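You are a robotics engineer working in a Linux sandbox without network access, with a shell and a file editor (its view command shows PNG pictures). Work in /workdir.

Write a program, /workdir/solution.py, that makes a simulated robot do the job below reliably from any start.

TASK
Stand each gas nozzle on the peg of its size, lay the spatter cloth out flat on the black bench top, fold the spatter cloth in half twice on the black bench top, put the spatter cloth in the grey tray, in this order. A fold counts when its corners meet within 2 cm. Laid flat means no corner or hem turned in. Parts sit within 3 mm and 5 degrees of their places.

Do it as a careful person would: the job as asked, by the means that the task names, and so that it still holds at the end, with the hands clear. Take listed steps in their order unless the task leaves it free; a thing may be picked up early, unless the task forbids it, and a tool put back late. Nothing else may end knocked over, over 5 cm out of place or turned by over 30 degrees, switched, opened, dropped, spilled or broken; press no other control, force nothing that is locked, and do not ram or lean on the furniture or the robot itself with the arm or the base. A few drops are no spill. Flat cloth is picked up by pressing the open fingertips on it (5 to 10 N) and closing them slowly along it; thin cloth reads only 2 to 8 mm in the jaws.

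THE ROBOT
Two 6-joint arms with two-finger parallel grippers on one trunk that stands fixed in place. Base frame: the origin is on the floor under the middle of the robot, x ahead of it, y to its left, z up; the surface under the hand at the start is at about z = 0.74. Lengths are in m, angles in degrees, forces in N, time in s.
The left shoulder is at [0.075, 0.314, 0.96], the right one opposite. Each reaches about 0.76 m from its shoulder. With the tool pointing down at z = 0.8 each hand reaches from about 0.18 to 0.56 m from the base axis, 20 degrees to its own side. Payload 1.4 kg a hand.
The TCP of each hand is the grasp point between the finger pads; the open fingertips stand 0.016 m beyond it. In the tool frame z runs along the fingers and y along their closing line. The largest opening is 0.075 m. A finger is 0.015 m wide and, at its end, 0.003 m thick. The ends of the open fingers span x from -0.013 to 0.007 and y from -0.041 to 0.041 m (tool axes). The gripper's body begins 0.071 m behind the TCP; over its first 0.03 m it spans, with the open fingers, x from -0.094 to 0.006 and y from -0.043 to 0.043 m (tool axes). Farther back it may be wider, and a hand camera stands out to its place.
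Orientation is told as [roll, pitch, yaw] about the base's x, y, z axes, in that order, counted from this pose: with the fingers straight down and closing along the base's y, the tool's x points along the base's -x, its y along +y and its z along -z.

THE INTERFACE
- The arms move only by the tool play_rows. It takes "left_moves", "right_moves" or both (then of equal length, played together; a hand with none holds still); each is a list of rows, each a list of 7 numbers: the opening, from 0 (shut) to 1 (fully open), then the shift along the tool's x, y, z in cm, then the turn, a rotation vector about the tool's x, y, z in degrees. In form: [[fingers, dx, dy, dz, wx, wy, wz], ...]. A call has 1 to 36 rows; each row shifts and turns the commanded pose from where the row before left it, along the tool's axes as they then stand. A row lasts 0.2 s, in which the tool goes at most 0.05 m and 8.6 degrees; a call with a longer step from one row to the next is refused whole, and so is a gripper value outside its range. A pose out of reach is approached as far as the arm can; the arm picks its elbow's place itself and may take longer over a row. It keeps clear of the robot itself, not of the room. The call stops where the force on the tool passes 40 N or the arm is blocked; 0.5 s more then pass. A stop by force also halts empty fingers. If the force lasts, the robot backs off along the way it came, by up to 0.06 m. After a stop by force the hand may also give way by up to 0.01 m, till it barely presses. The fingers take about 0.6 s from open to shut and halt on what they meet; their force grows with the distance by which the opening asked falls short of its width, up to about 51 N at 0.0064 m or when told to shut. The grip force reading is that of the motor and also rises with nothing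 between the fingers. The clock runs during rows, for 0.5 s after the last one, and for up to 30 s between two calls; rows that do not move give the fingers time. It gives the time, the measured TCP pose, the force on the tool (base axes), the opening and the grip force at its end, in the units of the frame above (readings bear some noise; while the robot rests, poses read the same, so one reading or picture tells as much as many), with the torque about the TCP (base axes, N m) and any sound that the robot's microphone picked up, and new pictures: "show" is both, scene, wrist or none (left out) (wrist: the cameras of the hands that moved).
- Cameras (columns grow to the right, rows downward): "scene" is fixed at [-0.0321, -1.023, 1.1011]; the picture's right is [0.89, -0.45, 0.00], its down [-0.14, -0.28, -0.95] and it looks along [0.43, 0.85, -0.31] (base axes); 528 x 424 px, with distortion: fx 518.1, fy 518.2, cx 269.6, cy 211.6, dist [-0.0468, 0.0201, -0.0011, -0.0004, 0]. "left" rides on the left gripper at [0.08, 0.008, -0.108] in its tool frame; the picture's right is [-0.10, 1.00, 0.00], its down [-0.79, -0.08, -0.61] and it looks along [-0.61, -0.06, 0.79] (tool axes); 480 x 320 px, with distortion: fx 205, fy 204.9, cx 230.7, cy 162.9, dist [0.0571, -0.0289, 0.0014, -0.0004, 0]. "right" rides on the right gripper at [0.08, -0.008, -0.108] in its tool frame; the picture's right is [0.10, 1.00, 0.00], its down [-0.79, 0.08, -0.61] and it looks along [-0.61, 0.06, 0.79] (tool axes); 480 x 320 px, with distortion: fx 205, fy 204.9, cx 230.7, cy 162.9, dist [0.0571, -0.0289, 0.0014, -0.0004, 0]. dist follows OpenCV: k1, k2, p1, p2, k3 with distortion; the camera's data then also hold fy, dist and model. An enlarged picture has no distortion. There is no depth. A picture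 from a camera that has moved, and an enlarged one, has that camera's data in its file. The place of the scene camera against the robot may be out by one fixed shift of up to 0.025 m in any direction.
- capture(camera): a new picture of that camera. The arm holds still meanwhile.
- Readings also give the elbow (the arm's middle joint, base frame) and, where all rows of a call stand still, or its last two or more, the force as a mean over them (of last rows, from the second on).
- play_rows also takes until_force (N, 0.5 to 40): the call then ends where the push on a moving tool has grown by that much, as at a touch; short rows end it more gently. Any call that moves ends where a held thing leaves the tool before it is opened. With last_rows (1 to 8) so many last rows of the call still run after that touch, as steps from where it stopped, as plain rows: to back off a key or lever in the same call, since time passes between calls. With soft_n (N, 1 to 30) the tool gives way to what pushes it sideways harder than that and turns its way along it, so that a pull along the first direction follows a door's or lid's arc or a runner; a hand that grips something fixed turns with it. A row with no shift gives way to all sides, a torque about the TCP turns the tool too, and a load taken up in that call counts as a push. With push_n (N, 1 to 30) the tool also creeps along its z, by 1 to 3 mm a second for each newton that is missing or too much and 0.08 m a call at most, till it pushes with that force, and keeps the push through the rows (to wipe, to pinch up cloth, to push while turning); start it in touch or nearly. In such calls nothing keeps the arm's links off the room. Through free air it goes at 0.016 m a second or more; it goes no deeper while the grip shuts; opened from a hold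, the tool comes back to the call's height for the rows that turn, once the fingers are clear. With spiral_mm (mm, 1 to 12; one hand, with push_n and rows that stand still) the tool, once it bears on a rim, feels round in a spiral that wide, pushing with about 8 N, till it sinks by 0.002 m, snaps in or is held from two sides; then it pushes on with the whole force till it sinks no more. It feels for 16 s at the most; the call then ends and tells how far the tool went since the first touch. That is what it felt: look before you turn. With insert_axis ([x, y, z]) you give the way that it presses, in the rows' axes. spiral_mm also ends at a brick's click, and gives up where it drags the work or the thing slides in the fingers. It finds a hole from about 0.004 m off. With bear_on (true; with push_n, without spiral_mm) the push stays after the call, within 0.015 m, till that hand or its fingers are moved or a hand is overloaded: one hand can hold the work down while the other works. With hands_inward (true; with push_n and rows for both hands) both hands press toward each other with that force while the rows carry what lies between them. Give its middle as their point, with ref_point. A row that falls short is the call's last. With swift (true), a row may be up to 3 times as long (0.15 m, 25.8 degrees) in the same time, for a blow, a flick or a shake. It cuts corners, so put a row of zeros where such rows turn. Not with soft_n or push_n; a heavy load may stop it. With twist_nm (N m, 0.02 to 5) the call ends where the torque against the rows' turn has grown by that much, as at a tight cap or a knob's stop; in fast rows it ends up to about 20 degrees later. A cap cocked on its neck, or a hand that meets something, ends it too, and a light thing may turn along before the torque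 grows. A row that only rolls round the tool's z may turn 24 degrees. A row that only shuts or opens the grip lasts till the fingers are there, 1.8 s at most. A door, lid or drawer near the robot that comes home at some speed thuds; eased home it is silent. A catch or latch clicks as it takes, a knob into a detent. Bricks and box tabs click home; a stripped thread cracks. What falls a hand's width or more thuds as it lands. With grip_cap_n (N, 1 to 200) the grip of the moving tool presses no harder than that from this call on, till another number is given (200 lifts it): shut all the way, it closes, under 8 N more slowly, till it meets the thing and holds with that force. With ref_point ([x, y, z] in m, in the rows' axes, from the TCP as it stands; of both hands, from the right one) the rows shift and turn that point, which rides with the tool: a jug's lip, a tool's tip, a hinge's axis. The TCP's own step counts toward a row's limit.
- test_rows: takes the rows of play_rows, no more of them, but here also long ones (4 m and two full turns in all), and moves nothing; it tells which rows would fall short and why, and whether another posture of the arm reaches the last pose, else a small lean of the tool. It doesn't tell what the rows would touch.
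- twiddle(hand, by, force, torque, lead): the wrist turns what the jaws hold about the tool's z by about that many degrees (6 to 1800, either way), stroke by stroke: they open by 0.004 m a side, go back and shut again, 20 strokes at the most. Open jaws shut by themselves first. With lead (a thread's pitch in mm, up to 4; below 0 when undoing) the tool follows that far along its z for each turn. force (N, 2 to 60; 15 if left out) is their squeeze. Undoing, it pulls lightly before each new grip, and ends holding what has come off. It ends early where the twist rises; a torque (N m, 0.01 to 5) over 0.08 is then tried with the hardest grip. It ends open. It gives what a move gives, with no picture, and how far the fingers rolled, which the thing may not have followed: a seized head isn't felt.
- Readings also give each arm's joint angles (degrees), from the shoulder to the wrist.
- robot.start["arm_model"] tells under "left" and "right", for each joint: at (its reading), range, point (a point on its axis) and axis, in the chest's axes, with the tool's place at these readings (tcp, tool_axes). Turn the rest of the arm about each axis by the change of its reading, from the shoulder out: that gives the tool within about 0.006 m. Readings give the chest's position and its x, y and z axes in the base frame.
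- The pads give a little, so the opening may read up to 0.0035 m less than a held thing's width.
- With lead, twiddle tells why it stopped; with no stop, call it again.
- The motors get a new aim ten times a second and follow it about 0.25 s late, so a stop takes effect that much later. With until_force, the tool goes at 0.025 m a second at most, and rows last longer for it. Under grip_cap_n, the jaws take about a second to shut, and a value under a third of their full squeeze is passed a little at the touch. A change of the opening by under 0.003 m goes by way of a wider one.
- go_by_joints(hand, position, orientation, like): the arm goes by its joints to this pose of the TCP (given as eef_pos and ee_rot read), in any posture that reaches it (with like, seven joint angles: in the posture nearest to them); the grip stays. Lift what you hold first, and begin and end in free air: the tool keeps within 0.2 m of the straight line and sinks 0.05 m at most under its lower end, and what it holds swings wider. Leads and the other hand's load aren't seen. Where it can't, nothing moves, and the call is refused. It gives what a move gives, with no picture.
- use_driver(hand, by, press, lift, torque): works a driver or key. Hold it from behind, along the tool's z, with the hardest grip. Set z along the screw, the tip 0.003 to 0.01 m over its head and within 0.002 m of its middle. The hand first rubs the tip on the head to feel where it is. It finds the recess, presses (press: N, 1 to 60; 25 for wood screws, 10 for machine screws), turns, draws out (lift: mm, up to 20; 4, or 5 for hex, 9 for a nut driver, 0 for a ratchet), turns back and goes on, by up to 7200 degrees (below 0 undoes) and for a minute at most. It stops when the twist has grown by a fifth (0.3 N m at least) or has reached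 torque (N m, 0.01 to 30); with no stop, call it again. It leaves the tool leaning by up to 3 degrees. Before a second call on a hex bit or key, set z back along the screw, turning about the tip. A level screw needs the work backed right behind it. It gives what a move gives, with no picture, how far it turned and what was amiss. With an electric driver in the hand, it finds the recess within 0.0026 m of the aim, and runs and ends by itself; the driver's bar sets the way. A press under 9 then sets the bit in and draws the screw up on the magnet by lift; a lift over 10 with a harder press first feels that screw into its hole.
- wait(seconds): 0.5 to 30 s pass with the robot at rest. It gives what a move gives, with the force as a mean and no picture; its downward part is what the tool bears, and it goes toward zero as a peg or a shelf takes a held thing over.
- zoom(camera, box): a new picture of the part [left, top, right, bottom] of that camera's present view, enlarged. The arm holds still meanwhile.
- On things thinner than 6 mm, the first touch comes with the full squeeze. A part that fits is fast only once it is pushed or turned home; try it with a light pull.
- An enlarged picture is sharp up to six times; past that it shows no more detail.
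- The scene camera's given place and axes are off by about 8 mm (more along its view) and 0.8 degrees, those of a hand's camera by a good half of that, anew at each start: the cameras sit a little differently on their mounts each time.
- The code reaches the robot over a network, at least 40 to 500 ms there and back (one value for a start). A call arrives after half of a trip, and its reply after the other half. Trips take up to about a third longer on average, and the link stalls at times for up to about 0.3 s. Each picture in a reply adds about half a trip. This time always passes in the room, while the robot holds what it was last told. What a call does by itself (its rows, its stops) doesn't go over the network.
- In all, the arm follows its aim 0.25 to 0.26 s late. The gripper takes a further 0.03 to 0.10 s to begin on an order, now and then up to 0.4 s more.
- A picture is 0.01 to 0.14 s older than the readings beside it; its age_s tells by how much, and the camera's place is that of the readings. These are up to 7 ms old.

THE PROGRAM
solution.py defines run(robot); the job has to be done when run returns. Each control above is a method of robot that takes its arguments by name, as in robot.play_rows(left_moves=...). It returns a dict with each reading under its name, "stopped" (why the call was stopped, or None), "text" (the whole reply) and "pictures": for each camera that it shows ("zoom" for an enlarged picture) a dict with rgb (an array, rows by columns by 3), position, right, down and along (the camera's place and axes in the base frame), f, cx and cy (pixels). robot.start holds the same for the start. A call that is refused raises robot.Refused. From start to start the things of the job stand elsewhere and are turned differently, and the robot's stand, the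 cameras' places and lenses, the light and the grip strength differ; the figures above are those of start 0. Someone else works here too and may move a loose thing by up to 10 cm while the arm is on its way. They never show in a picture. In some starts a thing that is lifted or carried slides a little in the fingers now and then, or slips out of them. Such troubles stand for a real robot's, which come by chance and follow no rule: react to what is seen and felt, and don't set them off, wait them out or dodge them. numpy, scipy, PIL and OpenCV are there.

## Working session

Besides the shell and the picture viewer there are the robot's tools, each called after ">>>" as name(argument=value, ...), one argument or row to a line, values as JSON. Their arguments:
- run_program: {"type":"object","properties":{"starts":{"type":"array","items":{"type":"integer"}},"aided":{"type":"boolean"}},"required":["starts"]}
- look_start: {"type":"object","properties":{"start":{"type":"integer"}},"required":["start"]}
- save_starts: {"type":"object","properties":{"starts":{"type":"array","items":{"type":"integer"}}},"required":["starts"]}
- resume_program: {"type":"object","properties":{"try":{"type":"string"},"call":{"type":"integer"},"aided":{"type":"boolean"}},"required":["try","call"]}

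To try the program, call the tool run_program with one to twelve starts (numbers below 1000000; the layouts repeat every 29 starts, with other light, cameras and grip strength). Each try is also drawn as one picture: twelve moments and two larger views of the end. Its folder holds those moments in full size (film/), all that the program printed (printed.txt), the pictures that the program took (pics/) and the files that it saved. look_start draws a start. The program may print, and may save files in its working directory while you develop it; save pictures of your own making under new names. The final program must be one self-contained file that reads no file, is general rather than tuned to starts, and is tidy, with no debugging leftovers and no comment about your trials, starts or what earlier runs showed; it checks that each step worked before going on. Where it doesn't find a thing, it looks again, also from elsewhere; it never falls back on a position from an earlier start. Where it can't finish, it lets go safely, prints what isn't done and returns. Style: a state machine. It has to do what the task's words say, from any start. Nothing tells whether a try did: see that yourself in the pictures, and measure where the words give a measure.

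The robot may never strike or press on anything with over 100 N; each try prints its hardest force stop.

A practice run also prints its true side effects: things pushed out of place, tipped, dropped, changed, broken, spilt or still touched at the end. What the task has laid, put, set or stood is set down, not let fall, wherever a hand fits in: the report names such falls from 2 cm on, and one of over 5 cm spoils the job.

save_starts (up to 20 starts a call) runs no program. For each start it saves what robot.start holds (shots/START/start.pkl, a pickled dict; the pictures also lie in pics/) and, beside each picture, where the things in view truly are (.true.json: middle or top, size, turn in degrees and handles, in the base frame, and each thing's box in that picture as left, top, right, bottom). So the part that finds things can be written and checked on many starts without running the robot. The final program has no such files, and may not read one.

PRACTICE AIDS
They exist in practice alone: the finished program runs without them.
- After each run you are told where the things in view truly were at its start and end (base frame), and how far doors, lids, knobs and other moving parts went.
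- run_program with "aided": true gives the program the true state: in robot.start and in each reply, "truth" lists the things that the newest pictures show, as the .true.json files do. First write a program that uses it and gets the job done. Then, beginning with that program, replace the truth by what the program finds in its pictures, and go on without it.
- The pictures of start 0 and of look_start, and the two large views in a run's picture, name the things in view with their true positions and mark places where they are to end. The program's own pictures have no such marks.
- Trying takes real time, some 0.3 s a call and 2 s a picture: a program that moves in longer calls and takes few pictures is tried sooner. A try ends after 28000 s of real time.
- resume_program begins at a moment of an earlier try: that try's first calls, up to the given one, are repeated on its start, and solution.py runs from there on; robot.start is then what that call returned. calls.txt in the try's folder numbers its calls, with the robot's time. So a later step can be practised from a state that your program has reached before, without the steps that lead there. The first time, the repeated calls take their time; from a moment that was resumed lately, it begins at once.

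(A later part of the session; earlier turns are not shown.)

```bash
cd /workdir; cat dev/y13.py dev/y14.py dev/ycl.py dev/ylib.py dev/hook.py dev/y4.py dev/y.sh
```

```text
exec(open('/workdir/dev/ycl.py').read())
def variant(tag, options):
    f = f'/workdir/dev/var_{tag}.txt'; n = int(open(f).read()) if os.path.exists(f) else 0
    open(f, 'w').write(str(n + 1)); both('variant', options[n % len(options)]); return options[n % len(options)]
def fold2(W, c, op, bite, side, roll, rise=.002, top=.26, tilt=25, hend=.02):
    H, arms = W.hands, W.arms
    ends = [c[0], c[1]]; way = unit(ends[0].ways[1] + ends[1].ways[1]); left = across(way); yaw = heading(way)
    axes = [pointing(yaw - 90 * a.side, tilt) for a in arms]
    place = lambda e, a: e.p + way * (bite - op / 2) - left * a.side * side
    H.hover([(place(e, a), R) for e, a, R in zip(ends, arms, axes)], .06, op)
    for k, a in enumerate(arms):
        ends[k] = ends[k].on_outline(cloth_edges(W.look(a, [at(ends[k].p, BENCH)], .07), BENCH + .002), .04) or ends[k]
    log('ends', mm([e.p for e in ends]), mm(K()))
    pr = Hands.press
    def press(*a):
        r = pr(*a); [a.look([a.tips()], .04) for a in arms]; both('pressed', [(a.value('ft_force')[2], round(a.tip_moment(), 2)) for a in arms]); return r
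    Hands.press = press
    H.pinch([(place(e, a), turn(rolling_axis(R) * rise / op * np.sign(R[:2, 1] @ way)) @ R) for e, a, R in zip(ends, arms, axes)], op, 9, .002, [way * 1.0] * 2)
    Hands.press = pr
    t0 = [a.tips()[:2] for a in arms]; depth = [(t - e.p) @ way for t, e in zip(t0, ends)]; ins = [(e.p - t) @ left * a.side for t, e, a in zip(t0, ends, arms)]
    both('depth', mm(depth), mm(ins))
    def see(tag):
        k = K(tag); y.views = [W.look(a) for a in arms]; return k
    def leg(ps, h, r=0, swing=0):
        return [tips_at(p, h, turn([0, 0, np.radians(swing)]) @ turn(at(left, 0) * np.radians(r)) @ R) for p, R in zip(ps, axes)]
    H.go([leg(t0, .05)], 0, .015); both(f'#{y.spy.n} up', cs(mm(K('up')[:, 2] - .74)), mm(y.L.tips()[2] - BENCH)); [a.look([a.tips()], .05) for a in arms]
    H.go([leg(t0, top), leg([t + way * .02 for t in t0], .18), leg([t + way * .07 for t in t0], .15)], 0, .02); k = see('drawn')
    far = []
    for a, t, v in zip(arms, t0, y.views):
        g = Corner(t + way * .21 + left * a.side * side, [-left * a.side, -way])
        far.append(g.on_outline(cloth_edges(v, BENCH + .002), .08, (.01, .06)))
    both('drawn', mm(k[1]), mm(k[2]), [f and mm(f.p) for f in far])
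    far[0] = far[0].p if far[0] else k[2, :2]; far[1] = far[1].p if far[1] else far[0] - left * .18
    l2 = unit(far[0] - far[1]); w2 = -across(l2); swing = heading(w2) - yaw
    d = np.mean(depth); r = .22 - d
    goal = [far[0] - w2 * depth[0] - l2 * (ins[0] + .004)]; goal.append(goal[0] - l2 * ((t0[0] - t0[1]) @ left) + w2 * (depth[0] - depth[1]))
    legs = [leg([g - w2 * r * (1 - np.sin(a)) for g in goal], hend + (r - .025) * np.cos(a), roll * (a / 1.57) ** 3, swing) for a in np.radians([30, 47, 62, 76, 90])]
    H.go(legs[:3], 0, .02); see('down')
    H.go(legs[3:], 0, .015); both(f'#{y.spy.n} held', gaps2(see('held')), mm(goal), round(swing))
    H.play(H.grips([.08, .16, .25, .25])); see('open')
    H.follow([leg([g + w2 * .025 for g in goal], hend + .045, roll / 2, swing), leg([g + w2 * .025 for g in goal], .12, 0)], .25, .012); k = see('end'); both('f2', gaps2(k), mm(y.spy.thing('spatter')['top_z'] - .74))
    return k
def go(y):
    y.calibrate(); W = ClothWork(y.L, y.R, y.room)
    k = K()
    if abs(k[0, 0] - k[1, 0]) < .2:
        W.find_tray(); W.turn_round(W.overview().corners()); k = K(); both(f'#{y.spy.n} turned', gaps(k), mm(k))
    way = unit((k[1] - k[0])[:2]); left = across(way); p = k[0, :2] + left * .01
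    c = [Corner(p, [-left, way]), Corner(p - left * .18, [left, way])]
    k = fold2(W, c, *variant('y13', [(.055, .044, .02, 15)]))
    W.packet(k[0, :2] - [.11, .08])
exec(open('/workdir/dev/ycl.py').read())
def variant(tag, options):
    f = f'/workdir/dev/var_{tag}.txt'; n = int(open(f).read()) if os.path.exists(f) else 0
    open(f, 'w').write(str(n + 1)); both('variant', options[n % len(options)]); return options[n % len(options)]
def go(y):
    gap, h, roll = variant('y14', [(.008, .014, 0), (.014, .009, 0), (.005, .02, 10)])
    y.calibrate(); W = ClothWork(y.L, y.R, y.room); H, arms = W.hands, W.arms; L, R = Hands(y.L), Hands(y.R)
    for a in arms: a.grip = 0.0
    goal = [np.array([.472, .054]), np.array([.462, -.062])]; yaw = -5.8; way = direction(yaw); left = across(way)
    axes = [pointing(yaw - 90 * a.side, 25) for a in arms]
    def leg(d, h, r=0): return [tips_at(p + way * d, h, turn(at(left, 0) * np.radians(r)) @ R) for p, R in zip(goal, axes)]
    def see(tag): k = K(tag); y.L.look([y.L.tips()], .06); return k
    H.go([leg(-.005, .045, 5), leg(0, .02, 10)], 0, .015); both('held', gaps2(see('held')))
    R.play(R.grips([.12, .2, .2])); R.follow([leg(.025, .065, 5)[1:], leg(.025, .09)[1:]], .2, .012)
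    pin = goal[0] - way * .115 - left * .01; Rp = pointing(yaw + 90, 35)
    R.follow([[tips_at(pin - left * .1, .09, Rp)], [tips_at(pin, .06, Rp)], [tips_at(pin, .02, Rp)]], 0, .025)
    R.play(R.set_down(.005, 10), R.grips([0.] * 2)); both('pinned', y.R.value('ft_force')[2], mm(y.R.tips() - at(pin, BENCH)), gaps2(see('pinned')))
    g = gap / FULL_OPENING
    L.follow([leg(0, h, roll)[:1]], 0, .01); L.play(L.grips([g] * 3))
    for d in (.02, .04, .07):
        L.follow([leg(d, h, roll)[:1]], g, .006); both(d, m1(y.L.width), mm(y.L.tips()[2] - BENCH), gaps2(see('pull')))
    L.rise(.08, g); R.rise(.08, 0); k = see('end'); both('f2', gaps2(k), mm(y.spy.thing('spatter')['top_z'] - .74))
    W.packet(k[0, :2] - [.11, .08])
def tsides(k): return np.array([length((k[i] - k[i-3])[:2]) for i in range(4)])
def short(k): return mm(tsides(k) - [LONG, SHORT] * 2)
def tflat(k): return min(short(k)) > -10
def cs(v): return str(v).replace(', ', ',')
def gaps(k):
    d = lambda i, j: cs(mm(k[i, :2] - k[j, :2]))
    return f'{d(0,3)}{d(1,2)}'
def gaps2(k):
    d = lambda i, j: cs(mm(k[i, :2] - k[j, :2]))
    return f'max {max(mm([length(a-b) for a in k for b in k]))} 0-1{d(0,1)} 3-2{d(3,2)} 0-3{d(0,3)} 1-2{d(1,2)} z{cs(mm(k[:,2]-.74))}'
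def K(tag=''): return y.cloth(tag, log)
def pn(h, r, goals, *a, **k): y.pw = cs([m1(arm.width) for arm in h.arms]); y.pws.append(y.pw)
def setup(y):
    y.pws = []
    global both
    old = both
    def both(*a): (log if ' pinch' in str(a[0]) else old)(*a)
    wrap(Hands, 'pinch', pn)
    y.calibrate(); W = ClothWork(y.L, y.R, y.room); y.L.park(); W.find_tray()
    def carried(w, r, hands, legs, *a):
        if legs[-1][0][0][2] > .9:
            k = K('hang'); y.hang = k, [a.tips() for a in hands.arms], [round(np.degrees(np.arccos(-a.pose()[1][2, 2]))) for a in hands.arms]
            log('  hang', mm(y.hang[1]), y.hang[2])
    wrap(ClothWork, 'carry', carried)
    def letting(h, *a):
        for arm in h.arms: arm.look([arm.tips()], .06)
        y.held = K('held')
    wrap(Hands, 'let_go', before=letting)
    return W
def flatten(W, passes=4):
    for n in range(passes):
        O = W.overview(); c = O.corners()
        if n and tflat(k): return c
        y.pws.clear()
        try:
            W.lay_flat(O); k0 = K('laid'); h, t, tl = y.hang
            s = f"#{y.spy.n} {''.join(y.pws)} hang{cs(mm([t[0][2]-h[3,2], t[1][2]-h[2,2]]))} dx{cs(mm([h[3,0]-t[0][0], h[2,0]-t[1][0]]))} t{tl[0]} laid{cs(short(k0))}"
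            try: W.smooth()
            except Trouble as t: s += ' nosmooth'
            k = K('smoothed'); both(s, cs(short(k)), mm(y.spy.thing('spatter')['top_z'] - .74))
        except Trouble as t:
            both(f'#{y.spy.n} T', t); W.hands.let_go(); k = K()
    return W.overview().corners()
def second(W, c):
    W.turn_round(c); k = K('turned'); both(f'#{y.spy.n} turned', gaps(k), mm(k[0]), mm(k[2]))
    c = W.overview().corners(); log('  seen', mm(W.sides(c)))
    y.pws.clear(); W.fold_second(c); k = K('f2'); h = y.hang[0]
    both(f'#{y.spy.n} f2', y.pws, 'imb', cs([v and round(v * 1000) for v in W.note]), 'hangz', cs(mm(h[:, 2] - .74)), gaps2(k))
    c = W.packet(k[0, :2] - [.11, .08]).corners(); log('  seen', mm(W.sides(c)))
    W.put_in_tray(c); y.R.look(); y.R.park(); both(f'#{y.spy.n} tray', y.pws[-1], gaps2(K()))

import glob, re
def mm(v): return (np.array(v, float) * 1000).round().astype(int).tolist()
def m1(v): return (np.array(v, float) * 1000).round(1).tolist()
def wrap(cls, name, after=None, before=None):
    f = getattr(cls, name)
    def g(self, *a, **k):
        if before: before(self, *a, **k)
        r = f(self, *a, **k)
        if after: after(self, r, *a, **k)
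        return r
    setattr(cls, name, g)
class Y:
    def __init__(s, robot):
        s.spy = Spy(robot); s.link = Link(s.spy)
        s.L, s.R = Arm(s.link, 'left'), Arm(s.link, 'right')
        s.k = int(re.findall(r'start(\d+)', os.getcwd())[-1])
    def calibrate(s):
        old = sorted(glob.glob(f'/workdir/runs/*_start{s.k}/cal.pkl'))
        if old:
            s.L.offsets, s.L.shift, s.R.offsets, s.R.shift, pose = pickle.load(open(old[-1], 'rb')); s.strip = Strip(*pose)
        else:
            v = Survey(s.L, s.R); v.make(); s.strip = v.strip
            pickle.dump((s.L.offsets, s.L.shift, s.R.offsets, s.R.shift, s.strip.pose), open('cal.pkl', 'wb'))
        s.room = Room(s.strip)
    def cloth(s, tag='', say=both):
        s.link.picture('scene'); c = s.spy.thing('spatter'); k = np.array(c['own_corners'])
        d = lambda i, j: mm(k[i, :2] - k[j, :2])
        if tag.startswith('f1'): t = f'gaps {d(0,3)} {d(1,2)}'
        elif tag.startswith('f2'): t = f'max {max(mm([length(a-b) for a in k for b in k]))} 0-1 {d(0,1)} 3-2 {d(3,2)} 0-3 {d(0,3)} 1-2 {d(1,2)}'
        else: t = f'sides {mm([length(k[i] - k[i-3]) for i in range(4)])} c0 {mm(k[0]-[0,0,.74])}'
        say(f'#{s.spy.n}', tag, t, c['lies_open'], mm(c['top_z'] - .74)); log('   corners', mm(k))
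        return k
def run(robot):
    global y
    y = Y(robot)
    try: go(y)
    except Trouble as t: both(f'#{y.spy.n} TROUBLE', t); log(traceback.format_exc())
    except Exception: both(traceback.format_exc()[-900:])
    y.spy.save(); both('real', round(time.time() - T0))
def pinch_note(h, r, goals, *a, **k):
    both(f'#{y.spy.n} pinch', [(arm.name[0], m1(arm.width)) for arm in h.arms])
    log('   tips off', [mm(arm.tips() - at(g[0], BENCH)) for arm, g in zip(h.arms, goals)])
wrap(Hands, 'pinch', pinch_note)
def nozzles(y):
    N = NozzleWork(y.L, y.strip, y.room); y.R.park(); st = {}
    def chosen(n, r): st['n'] = y.spy.n; st['t'] = f"{r[0]} t{round(np.degrees(np.arccos(-r[1][2,2])))} y{round(heading(rolling_axis(r[1])))},{round(heading(rolling_axis(r[2])))}"
    wrap(NozzleWork, 'choose', chosen)
    def aimed(n, r, size, *a): f, h, d = n.seen; st['t'] += f" w{m1(y.L.width - 2 * nozzle_radius(size))} cam{mm(f.x[:3])} {f.share:.1f} in{m1(d)} {h.share:.1f}"
    wrap(NozzleWork, 'aim', aimed)
    def inserted(n, r, home, R): st['t'] += f" end{m1(y.L.pose()[0] - home)} F{y.L.value('ft_force')[2]} c{y.spy.n - st['m']}"
    wrap(NozzleWork, 'insert', inserted, lambda *a: st.update(m=y.spy.n))
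    N.search(); both('found', sorted(N.loose), y.spy.n)
    for _ in range(8):
        if len(N.seated) == 6: break
        try:
            if not N.loose: N.search()
            if not N.loose: break
            N.move_one(); both(f"#{st['n']}", st['t'], f'{N.sat.share:.1f}')
        except Trouble as t:
            both(f"#{st['n']}", st['t'], 'TROUBLE', t); N.search()
    y.L.park()
def cloth(y, upto=9):
    W = ClothWork(y.L, y.R, y.room); y.L.park(); W.find_tray()
    for k in range(4):
        O = W.overview(); c = O.corners()
        if k: both('  seen', mm(W.sides(c)), mm([q.blunt for q in c]), W.is_flat(O))
        if W.is_flat(O) or k == 3: break
        W.lay_flat(O); y.cloth('laid')
    if upto < 1 or O.area < .9 * LONG * SHORT: return
    W.fold(c, W.FIRST_FOLD, SHORT, False); y.cloth('f1'); both('  used', mm(W.note['used']), 'moved', mm(np.subtract(W.note['far2'], W.note['far'])))
    c = W.overview().corners(); both('  seen', mm(W.sides(c)))
    if upto < 2: return
    W.turn_round(c); y.cloth('f1 turned')
    c = W.overview().corners(); both('  seen', mm(W.sides(c)), mm(c[0].p), mm(c[3].p))
    W.fold(c, W.SECOND_FOLD, LONG, True); y.cloth('f2'); both('  moved', mm(np.subtract(W.note['far2'], W.note['far'])))
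    c = W.packet(); both('  seen', mm(W.sides(c)))
    if W.line_up(c): y.cloth('f2 slid'); c = W.packet()
    W.put_in_tray(c); y.R.look(); y.R.park(); y.cloth('f2 tray')


# ================================================================ dev hook
import pickle, time, sys, traceback, os
np.set_printoptions(precision=4, suppress=True, linewidth=200)
LOG = open('log.txt', 'w', buffering=1)
T0 = time.time()
MODEL = None
def log(*a): print(*a, file=LOG)
def both(*a): log(*a); print(*a, flush=True)
class Spy:
    def __init__(s, robot):
        s.robot, s.Refused = robot, robot.Refused
        s.start = dict(robot.start); s.n = 0; s.pics = []; s.last = s.start
        s.truth = {}; s.note(s.start)
        if 'arm_model' not in s.start:
            s.start['arm_model'] = MODEL
    def note(s, r):
        for t in r.get('truth') or []:
            s.truth[t['name'] + (' floor' if t['name'] == 'grey tray' and 'top' in t else '')] = t
    def thing(s, n):
        for k, t in s.truth.items():
            if k.startswith(n): return t
    def __getattr__(s, name):
        f = getattr(s.robot, name)
        def call(**kw):
            r = f(**kw); s.n += 1; s.note(r)
            if 'time_s' in r: s.last = r
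            opt = {k: (len(v) if k.endswith('moves') else v) for k, v in kw.items()}
            txt = ''
            if name in ('play_rows', 'wait', 'go_by_joints'):
                for h in ('left', 'right'):
                    if h + '_moves' in kw or name == 'wait' or kw.get('hand') == h:
                        txt += f" | {h[0]} {r[h+'_eef_pos']} {r[h+'_ee_rot']} F{r[h+'_ft_force']} w{r[h+'_gripper_width']} {r[h+'_finger_force']}"
                x = {k: v for k, v in r.items() if not k.startswith(('left_', 'right_', 'chest', 'time_s', 'text', 'truth', 'pictures')) and v and 'joints allow' not in k}
                if x: txt += f' {x}'
            log(f"#{s.n} t={s.last.get('time_s')} {name} {opt}{txt}")
            for cam, p in (r.get('pictures') or {}).items():
                s.pics.append(dict(p, n=s.n, cam=kw.get('camera', cam), box=kw.get('box'), truth=r.get('truth'),
                                   state={k: v for k, v in s.last.items() if k not in ('pictures', 'text', 'arm_model', 'truth')}))
            return r
        return call
    def save(s):
        pickle.dump(s.pics, open('log.pkl', 'wb'))
def draw_strip(view, strip, name):
    im = cv2.resize(view.rgb, None, fx=2, fy=2, interpolation=cv2.INTER_CUBIC)
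    for body in [PLATE_BODY] + PEG_HEADS:
        pts, _ = outline(view, body, view.R.T @ strip.R, view.R.T @ (strip.p - view.p), 4)
        if len(pts):
            for u in view.pixels(pts @ strip.R.T + strip.p): cv2.circle(im, tuple(int(a) for a in np.clip(u * 2 + .5, -9, 9999)), 1, (255, 0, 255), -1)
    im[cv2.resize(view.hidden, None, fx=2, fy=2) > 0] //= 2
    cv2.imwrite(name, im[..., ::-1])
SEED = 0
def creep(arm, v):
    R = arm.reading()[1]; arm.play([[0.0, *(R.T @ np.array(v) * 100), 0, 0, 0]])
NAMES = dict(zip(SIZES, 'ten thirteen sixteen nineteen twenty-two twenty-five'.split()))
def true_off(N, size):
    y.L.look(); T = y.spy.pics[-1]['truth']
    t = [t for t in T if t['name'].startswith(NAMES[size] + ' millimetre gas')]
    if not t: return None
    t = t[0]; c = np.array(t.get('centre', t.get('middle')))
    return m1(c - N.strip.seat(size) - UP * nozzle_height(size) / 2), t.get('tilt')
def insert(N, home, R, size, off):
    arm = y.L; top = home + UP * PEG_HEIGHT + off; n0 = y.spy.n
    E = lambda: top - arm.pose()[0]
    arm.move(top + UP * .01, R, step=.004, tries=1)
    for k in range(12):
        e = E(); dz = np.clip(e[2] + .0025, -.002, .001)
        if length(e[:2]) < .0007 and dz > -.001: break
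        creep(arm, at(np.clip(.55 * e, -.002, .002), dz))
    log('   above', m1(-E()), true_off(N, size)); s = f'a{k}'
    z0, sent = arm.pose()[0][2], 0.0
    lag = lambda: arm.pose()[0][2] - z0 + sent
    for k in range(12):
        creep(arm, at(.5 * E(), -.0015)); sent += .0015
        if lag() > .004 or E()[2] > .006: break
    t = true_off(N, size); log('   touch', m1(-E()), t, m1(lag())); s += f' e{m1(-E())} T{t}'
    if E()[2] < .006:
        zc = arm.pose()[0][2]
        pts = [np.zeros(2)] + [direction(a) * .0015 for a in range(0, 360, 60)] + [direction(a) * .003 for a in range(0, 360, 30)]
        for i, q in enumerate(pts):
            for _ in range(3):
                e = E()[:2] + q
                if length(e) < .0006 and _: break
                dz = -.001 if arm.value('ft_force')[2] < 3 else .0007 if arm.value('ft_force')[2] > 7 else 0
                creep(arm, at(np.clip(.7 * e, -.0015, .0015), dz))
                if arm.pose()[0][2] < zc - .003: break
            log('   pt', i, m1(q), m1(-E()), true_off(N, size) if size in (25, 13) else '')
            if arm.pose()[0][2] < zc - .003: break
        s += f' pt{i}'
    for k in range(8):
        z = arm.pose()[0][2]; creep(arm, [0, 0, -.003])
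        if arm.value('ft_force')[2] > 8 and z - arm.pose()[0][2] < .001: break
    t = true_off(N, size); log('   end', m1(arm.pose()[0] - home), t)
    both(size, f't{round(np.degrees(np.arccos(-R[2,2])))}', s.replace(', ', ','), f'z{m1(arm.pose()[0] - home)[2]} Tz{t and t[0][2]} c{y.spy.n - n0}')
    return (arm.pose()[0] - home)[2] < .007
def put(N, size, R, foot, axis):
    arm = N.arm; home = N.strip.seat(size) - R @ foot
    arm.travel(home + UP * 0.065, R, height=0.84)
    for k in range(2):
        N.holds(size)
        arm.move(home + UP * (PEG_HEIGHT + 0.018), R, step=0.012, within=0.004, tries=2); N.holds(size)
        home, R = N.aim(size, foot, axis)
        if insert(N, home, R, size, np.zeros(3)): break
    N.release(size)
def nozzles2(y):
    NozzleWork.put = put
    N = NozzleWork(y.L, y.strip, y.room); y.R.park(); N.search()
    for _ in range(7):
        if len(N.seated) == 6: break
        try:
            if not N.loose: N.search()
            if not N.loose: break
            N.move_one()
        except Trouble as t:
            both(f"#{y.spy.n}", 'TROUBLE', t); N.search()
    y.L.park()
def go(y):
    y.calibrate(); nozzles2(y)
#!/bin/bash
# y.sh experiment.py : lib + hook + ylib + experiment
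cd /workdir; python - <<P > /tmp/model.py
import pickle; print('MODEL =',repr(pickle.load(open('shots/0/start.pkl','rb'))['arm_model']))
P
cat src/[1-8]*.py dev/hook.py /tmp/model.py dev/ylib.py $1 > solution.py; python -m py_compile solution.py
```

```bash
cd /workdir; cat src/25_cloth.py src/50_survey.py src/60_nozzles.py
```

```text
# ---------------------------------------------------------------- the bench and the tray

class Room:
    """A map of what stands in the way on the bench: pale things, the tray and the strip."""

    GRID = Grid((0.05, -0.85), (1.0, 0.95), 0.005)

    def __init__(self, strip):
        self.strip, self.tray = strip, None
        self.pale, self.bare = np.zeros((2, *self.GRID.shape), bool)

    def add(self, view):
        lightness, plain = view.pale()
        lightness, seen = view.from_above(lightness, self.GRID, BENCH)
        plain = seen & (view.from_above(plain.astype(np.uint8), self.GRID, BENCH)[0] > 0)
        pale = (plain & (lightness > 0.5)).astype(np.uint8)
        things = np.zeros_like(pale)
        for contour in cv2.findContours(pale, cv2.RETR_EXTERNAL, cv2.CHAIN_APPROX_SIMPLE)[0]:
            if cv2.contourArea(contour) * self.GRID.step ** 2 > 0.003:
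                cv2.fillConvexPoly(things, cv2.convexHull(contour), 1)
        self.pale |= things > 0
        self.bare |= plain & (things == 0) & (np.abs(lightness) < 0.3)

    def clearances(self, low_things=True):
        """A function that gives the distance of points from the things; negative inside."""
        taken = (self.pale & ~self.bare).astype(np.uint8)
        taken = cv2.morphologyEx(taken, cv2.MORPH_OPEN, np.ones((3, 3)))
        taken = cv2.morphologyEx(taken, cv2.MORPH_CLOSE, np.ones((15, 15)))
        boxes = [rectangle(self.strip.p, np.degrees(self.strip.pose[2]), *PLATE[:2])]
        boxes += [self.tray.corners] if self.tray else []
        for box in boxes if low_things else []:
            cv2.fillConvexPoly(taken, self.GRID.cell(box)[:, ::-1].round().astype(np.int32), 1)
        distances = np.minimum(cv2.distanceTransform(1 - taken, cv2.DIST_L2, 5), 100)
        distances -= cv2.distanceTransform(taken, cv2.DIST_L2, 5)
        return lambda points: self.GRID.step * map_coordinates(
            distances, self.GRID.cell(points).T, order=1, mode='nearest')


class Tray:
    """The tray as a pale square; its way is the axis that points most to the right."""

    def __init__(self, view):
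        lightness, plain = view.pale()
        votes = np.where(plain, np.clip(lightness * 4 - 0.8, -0.4, 1), 0)
        size, z = (TRAY_SIDE, TRAY_SIDE), BENCH + TRAY_HEIGHT
        grid = Grid(view.p[:2] - 0.6, view.p[:2] + 0.6, 0.008)
        _, place, yaw = best_box(view, votes, grid, z, size, range(-45, 45, 6))
        grid = Grid(place - 0.24, place + 0.24, 0.003)
        match, self.p, yaw = best_box(view, votes, grid, z, size, np.arange(-6, 7, 1.5) + yaw)
        self.yaw = wrapped(yaw, 90)
        self.way = -across(direction(self.yaw))
        self.corners = rectangle(self.p, self.yaw, *size)
        self.match, self.found = match, match > 0.6


# ---------------------------------------------------------------- the cloth in the picture

def cloth_mask(view):
    orange = ((view.warmth > 0.14) & (view.redness > 0.28 * view.warmth)
              & (view.redness < 0.85 * view.warmth) & (view.hidden == 0))
    return cv2.morphologyEx(orange.astype(np.uint8), cv2.MORPH_OPEN, np.ones((3, 3)))


def cloth_patches(view, z):
    """The contours of all large pieces of cloth in the picture."""
    contours, _ = cv2.findContours(cloth_mask(view), cv2.RETR_EXTERNAL, cv2.CHAIN_APPROX_NONE)
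    least = min(0.01 * view.hidden.size, (0.04 * view.f / (view.p[2] - z)) ** 2)
    return [contour[:, 0] for contour in contours if cv2.contourArea(contour) > least]


def cloth_edges(view, z=BENCH + 0.002):
    """Points of the cloth's outline that are really seen, on a level plane."""
    pixels = np.vstack(cloth_patches(view, z) + [np.zeros((0, 2), int)])
    margin = 2 * int(2 + view.f / 80) + 1
    blind = cv2.dilate(view.hidden, np.ones((margin, margin)))
    blind[:3] = blind[-3:] = blind[:, :3] = blind[:, -3:] = 1
    return view.on_plane(pixels[blind[pixels[:, 1], pixels[:, 0]] == 0], z)[:, :2]


def fitted_line(points, way):
    """A point on the line through the points, and its direction as near as may be to the way."""
    line = cv2.fitLine(points.astype(np.float32), cv2.DIST_L1, 0, 1e-4, 1e-3).ravel().astype(float)
    return line[2:], line[:2] * np.sign(line[:2] @ way)


class Corner:
    """A corner of the cloth and the ways in which its two hems leave it."""

    def __init__(self, p, ways, blunt=0.0):
        self.p, self.ways, self.blunt = p, ways, blunt

    @property
    def angle(self):
        return float(np.degrees(np.arccos(np.clip(self.ways[0] @ self.ways[1], -1, 1))))

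    def inside(self, first, second):
        """The place so far along the first hem and so far along the second."""
        return self.p + self.ways[0] * first + self.ways[1] * second

    def on_outline(self, edges, within=0.04, span=(0.006, 0.05)):
        """This corner as these outline points show it, or None."""
        near = edges[np.linalg.norm(edges - self.p, axis=1) < within + span[1]]
        if len(near) < 10:
            return None
        tip = near[np.argmin(near @ (self.ways[0] + self.ways[1]))]
        offsets = edges - tip
        distances = np.linalg.norm(offsets, axis=1)
        lines = []
        for way, other in (self.ways, self.ways[::-1]):
            hem = edges[(distances > span[0]) & (distances < span[1])
                        & (offsets @ way > offsets @ other)]
            if len(hem) < 5 or np.ptp(hem @ way) < 0.012:
                return None
            lines.append(fitted_line(hem, way))
        corner = Corner(tip, [way for _, way in lines])
        if length(tip - self.p) > within or not 50 < corner.angle < 130:
            return None
        normals = np.array([across(way) for _, way in lines])
        crossing = np.linalg.solve(normals, [across(way) @ point for point, way in lines])
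        corner.blunt = float(np.linalg.norm(near - crossing, axis=1).min())
        corner.p = crossing if corner.blunt < 0.006 else tip
        return corner

    def on_cloth(self, view, within=0.05):
        """This corner where it lies on top of other cloth, found by its hems' shadows, or None."""
        grid = Grid(self.p - 0.12, self.p + 0.12, 0.001)
        inner = cv2.erode(cloth_mask(view), np.ones((9, 9))).astype(np.float32)
        light, seen = view.from_above(view.light, grid, BENCH + 0.004)
        inner = view.from_above(inner, grid, BENCH + 0.004)[0] * seen
        around = (cv2.GaussianBlur(light * inner, (0, 0), 4)
                  / (cv2.GaussianBlur(inner, (0, 0), 4) + 1e-3))
        dark = (around - cv2.GaussianBlur(light, (0, 0), 0.8)) * (inner > 0.99)
        dark = np.clip(dark / np.sqrt((dark ** 2).sum() / (inner.sum() + 1) + 1e-12), -1.0, 1.0)
        steps = np.arange(-within, within, grid.step)
        places = self.p + np.stack(np.meshgrid(steps, steps), -1).reshape(-1, 2)
        scores, ways = [], []
        for way in self.ways:
            trials = [direction(heading(way) + off) for off in range(-18, 19, 2)]
            lines = np.array([map_coordinates(
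                dark, grid.cell(places[:, None] + np.linspace(0.002, 0.06, 30)[:, None] * trial).T,
                order=1).mean(0) for trial in trials])
            scores.append(lines.max(0))
            ways.append(np.array(trials)[lines.argmax(0)])
        best = np.argmax(np.sqrt(np.maximum(scores, 0)).sum(0))
        corner = Corner(places[best], [way[best] for way in ways])
        corner.score = [score[best] for score in scores]
        return corner if min(corner.score) > 0.2 else None


class Outline:
    """The cloth's outline on the bench, from views of one camera."""

    GRID = Grid((0.05, -0.85), (0.95, 0.6), 0.002)

    def __init__(self, views, z=BENCH + 0.002):
        cloth, seen = np.zeros((2, *self.GRID.shape), bool)
        for view in views:
            mask = np.zeros_like(view.hidden)
            cv2.drawContours(mask, [patch[:, None] for patch in cloth_patches(view, z)], -1, 1, -1)
            mask, shown = view.from_above(mask, self.GRID, z)
            cloth |= shown & (mask > 0)
            seen |= shown
        _, labels, boxes, _ = cv2.connectedComponentsWithStats(
            cv2.dilate(cloth.astype(np.uint8), np.ones((25, 25))))
        self.found = len(boxes) > 1
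        if not self.found:
            return
        cloth &= labels == 1 + boxes[1:, 4].argmax()
        points = self.GRID.place(np.argwhere(cloth)).astype(np.float32)
        self.hull = cv2.convexHull(points)[:, 0].astype(float)
        self.area = cv2.contourArea(self.hull.astype(np.float32))
        edges = np.vstack([cloth_edges(view, z) for view in views])
        low, high = self.hull.min(0) - 0.01, self.hull.max(0) + 0.01
        self.edges = edges[((edges > low) & (edges < high)).all(1)]
        blind = cv2.dilate((~seen).astype(np.uint8), np.ones((7, 7)))
        self.whole = not blind[tuple(self.GRID.cell(self.polygon()).round().astype(int).T)].any()

    def polygon(self):
        return cv2.approxPolyDP(self.hull.astype(np.float32), 0.012, True)[:, 0].astype(float)

    def corners(self, yaw=0.0):
        """Near left, near right, far right and far left corner as seen along about this yaw."""
        middle, size, angle = cv2.minAreaRect(self.hull.astype(np.float32))
        quarters = round((yaw - angle) / 90)
        box = rectangle(middle, angle + 90 * quarters, *(size[::-1] if quarters % 2 else size))
        corners = []
        for k, (sideways, lengthways) in enumerate([(1, 3), (0, 2), (3, 1), (2, 0)]):
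            guess = Corner(box[k], [unit(box[sideways] - box[k]), unit(box[lengthways] - box[k])])
            corner = guess.on_outline(self.edges, 0.07, (0.025, 0.09))
            if corner is None:
                guess.blunt = float(np.linalg.norm(self.hull - guess.p, axis=1).min())
            corners.append(corner or guess)
        return corners

    def long_hem(self):
        """The best square corner, and where the other end of its long hem lies if turned in."""
        polygon, options = self.polygon(), []
        for k, vertex in enumerate(polygon):
            ways = [unit(polygon[(k + step) % len(polygon)] - vertex) for step in (1, -1)]
            for guess in (Corner(vertex, ways), Corner(vertex, ways[::-1])):
                corner = guess.on_outline(self.edges, 0.03, (0.01, 0.14))
                if corner is not None:
                    opposite = np.linalg.norm(self.hull - corner.inside(LONG, SHORT), axis=1).min()
                    options.append((abs(corner.angle - 90) / 200 + opposite, corner))
        if not options:
            return None
        free = min(options, key=lambda option: option[0])[1]
        inward = across(free.ways[0]) * np.sign(across(free.ways[0]) @ free.ways[1])
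        along, deep = ((self.edges - free.p) @ way for way in (free.ways[0], inward))
        hem_end = along[np.abs(deep) < 0.01].max()
        crease = self.edges[(deep > 0.015) & (deep < 0.15) & (along > hem_end - 0.03)]
        if len(crease) < 5:
            return None
        origin, way = fitted_line(crease, inward)
        ways = [mirrored(hem, np.zeros(2), way) for hem in (-free.ways[0], inward)]
        return free, Corner(mirrored(free.inside(LONG, 0), origin, way), ways)


# ---------------------------------------------------------------- the survey

class Survey:
    """Finds the peg strip and learns from it how the hands lie against their readings."""

    FIRST_LOOKS = [(0.33, 0.22, 75), (0.33, 0.40, -75), (0.33, 0.05, 75), (0.40, 0.30, 0),
                   (0.25, 0.45, 0), (0.30, -0.05, 0)]
    # along and across the strip, the camera's distance, the hand's yaw
    LEFT_LOOKS = [(0.0, 0.06, 0.3, 70), (-0.03, 0.08, 0.27, -75), (0.05, 0.0, 0.24, -10),
                  (-0.08, -0.02, 0.22, -40)]
    # the hand's place against the strip's near end, its height and its yaw
    RIGHT_LOOKS = [(0.08, -0.2, 0.93, 75), (0.02, -0.13, 0.86, 20), (0.12, -0.1, 0.88, 45),
                   (0.04, -0.17, 0.92, -30)]

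    def __init__(self, left, right):
        self.left, self.right = left, right
        self.calibration, self.views = None, []

    @property
    def strip(self):
        return self.calibration.strip

    def make(self):
        self.right.park()
        self.views = [self.find_strip()]
        for x, y, distance, yaw in self.LEFT_LOOKS:
            self.take(self.left.look_at(self.strip.point(x, y), distance, yaw))
        self.left.park()
        for x, y, z, yaw in self.RIGHT_LOOKS:
            p = at(self.strip.point(-PLATE[0] / 2) + [x, y, 0], z)
            self.take(self.right.look_from(p, yaw))
        return self.refine()

    def find_strip(self):
        for x, y, yaw in self.FIRST_LOOKS:
            view = self.left.look_from([x, y, 0.97], yaw)
            rough = spot_strip(view)
            if rough is None:
                continue
            ways = [Strip(*rough.pose[:2], rough.pose[2] + half) for half in (0, np.pi)]
            fit, strip = max(((way.search(view, (0.012, 0.04)), way) for way in ways),
                             key=lambda pair: pair[0].hits)
            if fit.share > 0.5 and fit.hits > 60:
                self.calibration = Calibration([self.left, self.right], strip)
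                self.calibration.add(view, fit)
                return view
        raise Trouble('the peg strip is not to be seen')

    def take(self, view):
        if view is not None:
            self.views.append(view)
            self.learn(view, (0.008, 0.04))

    def learn(self, view, sigma):
        fit = self.strip.search(view.arm.placed(view), sigma)
        if fit.share > 0.5 and fit.hits > 40:
            self.calibration.add(view, fit)
            return True
        return False

    def refine(self):
        """Goes through all views again with the cameras' mounts measured."""
        arms = [self.left, self.right]
        for arm in arms:
            arm.find_fingers([view for view in self.views if view.arm is arm])
        self.calibration = Calibration(arms, self.strip)
        found = [self.strip.search(view.arm.placed(view), (0.006, 0.02)) for view in self.views]
        good = [(view, fit) for view, fit in zip(self.views, found)
                if fit.share > 0.5 and fit.hits > 40]
        self.calibration.add_all(good)
        return all(sum(view.arm is arm for view, _ in good) >= 2 for arm in arms)


# ---------------------------------------------------------------- standing the nozzles

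def nozzle_grasp(size, foot, R):
    """The TCP that holds the round foot of an upright nozzle just behind the fingertips."""
    height = nozzle_height(size) / 4 + 0.005 * length(R[:2, 2])
    return foot + UP * height - R[:, 2] * (TIP - 0.006)


def nozzle_opening(size, room):
    return 2 * (nozzle_radius(size) + room)


class NozzleWork:
    """Finds the nozzles and stands them on their pegs with one hand."""

    # along and across the strip, the hand's yaw
    LOOKS = [(-0.09, 0.15, 0), (0.07, 0.17, 60), (0.04, 0.15, -60), (-0.16, 0.26, 45),
             (0.0, 0.33, 60), (0.0, -0.08, -50), (-0.2, 0.02, 0)]
    HOVER = 0.075

    def __init__(self, arm, strip, room):
        self.arm, self.strip, self.room = arm, strip, room
        self.loose, self.seated = {}, set()

    def search(self):
        """Looks round until every nozzle is accounted for."""
        self.loose = {}
        for x, y, yaw in self.LOOKS:
            view = self.arm.look_at(self.strip.point(x, y), 0.3, yaw)
            if view is None:
                continue
            self.room.add(view)
            clearance = self.room.clearances(low_things=False)
            for spot in brown_spots(view):
                known = any(length((spot - other.p)[:2]) < 0.025 for other in self.loose.values())
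                if not known and not self.strip.covers(spot) and clearance([spot])[0] > -0.01:
                    nozzle = self.identify(spot)
                    if nozzle is not None and nozzle.size not in self.seated:
                        self.loose[nozzle.size] = nozzle
            if len(self.loose) + len(self.seated) == len(SIZES):
                break

    def identify(self, place, margin=0.04):
        """The nozzle that an enlarged picture shows near this place, or None."""
        view = self.arm.look([at(place, BENCH + 0.02)], margin)
        spots = [spot for spot in brown_spots(view) if length((spot - place)[:2]) < 0.025]
        if not spots:
            return None
        nozzle = standing_nozzle(view, min(spots, key=lambda spot: length((spot - place)[:2])))
        return nozzle if nozzle.fits else None

    def best_yaw(self, size, foot, tilt, room, liked, clearance):
        """The yaw that keeps the hand clearest of other things there, with that clearance."""
        others = [(other.size, other.p) for other in self.loose.values() if other.size != size]
        others += [(other, self.strip.seat(other)) for other in self.seated]
        body = gripper_points(nozzle_opening(size, room))
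        outward, options = heading(foot - self.arm.chain.shoulder), []
        for yaw in outward + np.arange(-100, 101, 10):
            R = pointing(yaw, tilt)
            points = body @ R.T + nozzle_grasp(size, foot, R)
            gaps = [0.012, (clearance(points) + 0.2 * (points[:, 2] - BENCH)).min() - 0.01]
            for other, p in others:
                beside = np.linalg.norm((points - p)[:, :2], axis=1) - nozzle_radius(other)
                gaps.append(np.maximum(beside, points[:, 2] - p[2] - nozzle_height(other)).min())
            if foot[2] < BENCH + PLATE[2] / 2:
                beside = np.abs((points - self.strip.p) @ self.strip.R) - PLATE * [0.5, 0.5, 1]
                gaps.append(beside.max(1).min())
            options.append((min(gaps) - abs(yaw - liked) * 3e-5, yaw))
        for gap, yaw in sorted(options, reverse=True):
            R = pointing(yaw, tilt)
            p = nozzle_grasp(size, foot, R)
            if self.arm.reaches(p, R) and self.arm.reaches(p + UP * self.HOVER, R):
                return gap, yaw
        return -np.inf, outward

    def plan(self, nozzle):
        """The worth of the best way to move this nozzle, and the hand's axes at both ends."""
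        clearance = self.room.clearances(low_things=False)
        seat, plans = self.strip.seat(nozzle.size), []
        for tilt in (0, 10, 20, 28, 35, 41, 46, 49):
            put_gap, put_yaw = self.best_yaw(nozzle.size, seat, tilt, 0.005, 0, clearance)
            if put_gap > -np.inf:
                gap, yaw = self.best_yaw(nozzle.size, nozzle.p, tilt, 0.008, put_yaw, clearance)
                plans.append((min(gap, put_gap, 0.008), pointing(yaw, tilt), pointing(put_yaw, tilt)))
                if plans[-1][0] >= 0.008:
                    break
        return max(plans, key=lambda plan: plan[0])

    def choose(self):
        """The largest nozzle that can be taken freely, else the one with the most room."""
        options = []
        for size in sorted(self.loose, reverse=True):
            options.append((*self.plan(self.loose[size]), size))
            if options[-1][0] >= 0.008:
                break
        worth, take_R, put_R, size = max(options, key=lambda option: option[0])
        if worth < -0.01:
            raise Trouble('no nozzle can be taken')
        return size, take_R, put_R

    def take(self, size, R):
        """Picks the nozzle up; gives its foot and axis in the tool's axes."""
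        arm, opening = self.arm, nozzle_opening(size, 0.008)
        nozzle = self.loose.pop(size)
        above = nozzle_grasp(size, nozzle.p, R) + UP * self.HOVER
        arm.travel(above, R, opening / FULL_OPENING, height=0.84)
        for height in (0.03, 0.0):
            nozzle = self.identify(nozzle.p, 0.03)
            if nozzle is None or nozzle.size != size:
                raise Trouble(f'the {size} mm nozzle is not where it was')
            goal = nozzle_grasp(size, nozzle.p, R) + UP * height
            arm.move(goal + UP * 0.003, R, step=0.012, tries=1)
        arm.move(goal, R, step=0.005, within=0.002)
        p, R = arm.pose()
        arm.set_grip(0.0, grip_cap_n=self.GRIP)
        if abs(arm.width - 2 * nozzle_radius(size) + 0.001) > 0.003:
            self.release(size)
            raise Trouble(f'the {size} mm nozzle is not in the fingers')
        foot = R.T @ (nozzle.p - p) * [1, 0, 1]
        arm.move(p + UP * self.HOVER, R, step=0.02, tries=1)
        return foot, unit(R.T @ UP * [1, 0, 1])

    GRIP = 200

    def holds(self, size):
        if self.arm.width < 2 * nozzle_radius(size) - 0.008:
            raise Trouble(f'the {size} mm nozzle has slipped out')

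    def aim(self, size, foot, axis):
        """The pose that seats the held nozzle, from pictures of the peg and of the fingers."""
        arm = self.arm
        view = arm.look()
        fit = self.strip.fit(view, (0.002, 0.008), (6, 4, 3, 2))
        change = fit.x if fit.share > 0.4 and fit.hits > 30 else np.zeros(6)
        back = turn(change[3:]).T
        top = self.strip.seat(size) + UP * PEG_HEIGHT
        top = view.p + back @ (top - view.p - change[:3])
        p, R = view.tool_p, view.tool_R
        view = arm.look([p + R @ (foot + axis * 0.015)], 0.028)
        held = Nozzle(view, size, p + R @ foot, R @ axis, [0.001, 0.001, 0.003, 0.03, 0.03, 0.001],
                      (20, 12, 7, 4, 2.5))
        self.seen = fit, held, R.T @ (held.p - p) - foot
        if held.fits:
            foot, axis = R.T @ (held.p - p), R.T @ held.axis
        R = turn(np.cross(R @ axis, back @ UP)) @ R
        return top - UP * PEG_HEIGHT - R @ foot, R

    def put(self, size, R, foot, axis):
        arm = self.arm
        home = self.strip.seat(size) - R @ foot
        arm.travel(home + UP * 0.065, R, height=0.84)
        for _ in range(3):
            self.holds(size)
            arm.move(home + UP * (PEG_HEIGHT + 0.018), R, step=0.015, within=0.004, tries=2)
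            self.holds(size)
            home, R = self.aim(size, foot, axis)
            if self.insert(home, R):
                self.release(size)
                return
        self.release(size)
        raise Trouble(f'the {size} mm nozzle does not go on its peg')

    def insert(self, home, R):
        """Lowers the nozzle over the peg; tells whether it went home."""
        arm = self.arm
        for height in (0.01, 0.005, 0.003, 0.003, 0.003, 0.003, 0.003):
            arm.move(home + UP * (PEG_HEIGHT + height), R, step=0.005, tries=1)
            if height < 0.004 and length((arm.pose()[0] - home)[:2]) < 0.0007:
                break
        for height in (0.009, 0.0, -0.002):
            arm.move(home + UP * height, R, step=0.003, tries=1)
        if (arm.pose()[0] - home)[2] > 0.006:
            arm.play([[0.0, *STILL]] * 3, push_n=10, spiral_mm=4,
                     insert_axis=[float(value) for value in R.T @ -UP])
        return (arm.pose()[0] - home)[2] < 0.006

    def release(self, size):
        grip = nozzle_opening(size, 0.005) / FULL_OPENING
        p, R = self.arm.pose()
        self.arm.set_grip(grip * FULL_OPENING)
        self.arm.move(p + UP * 0.065, R, step=0.015, tries=1)

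    def sits(self, size):
        """Whether an enlarged picture shows the right nozzle down on this peg."""
        seat = self.strip.seat(size)
        view = self.arm.look([seat + UP * 0.02], 0.035)
        nozzle = standing_nozzle(view, seat, seat[2], [size])
        self.sat = nozzle
        return nozzle.fits and length(nozzle.p - seat) < 0.006

    def move_one(self):
        size, take_R, put_R = self.choose()
        self.put(size, put_R, *self.take(size, take_R))
        if not self.sits(size):
            raise Trouble(f'the {size} mm nozzle is not seen on its peg')
        self.seated.add(size)
```

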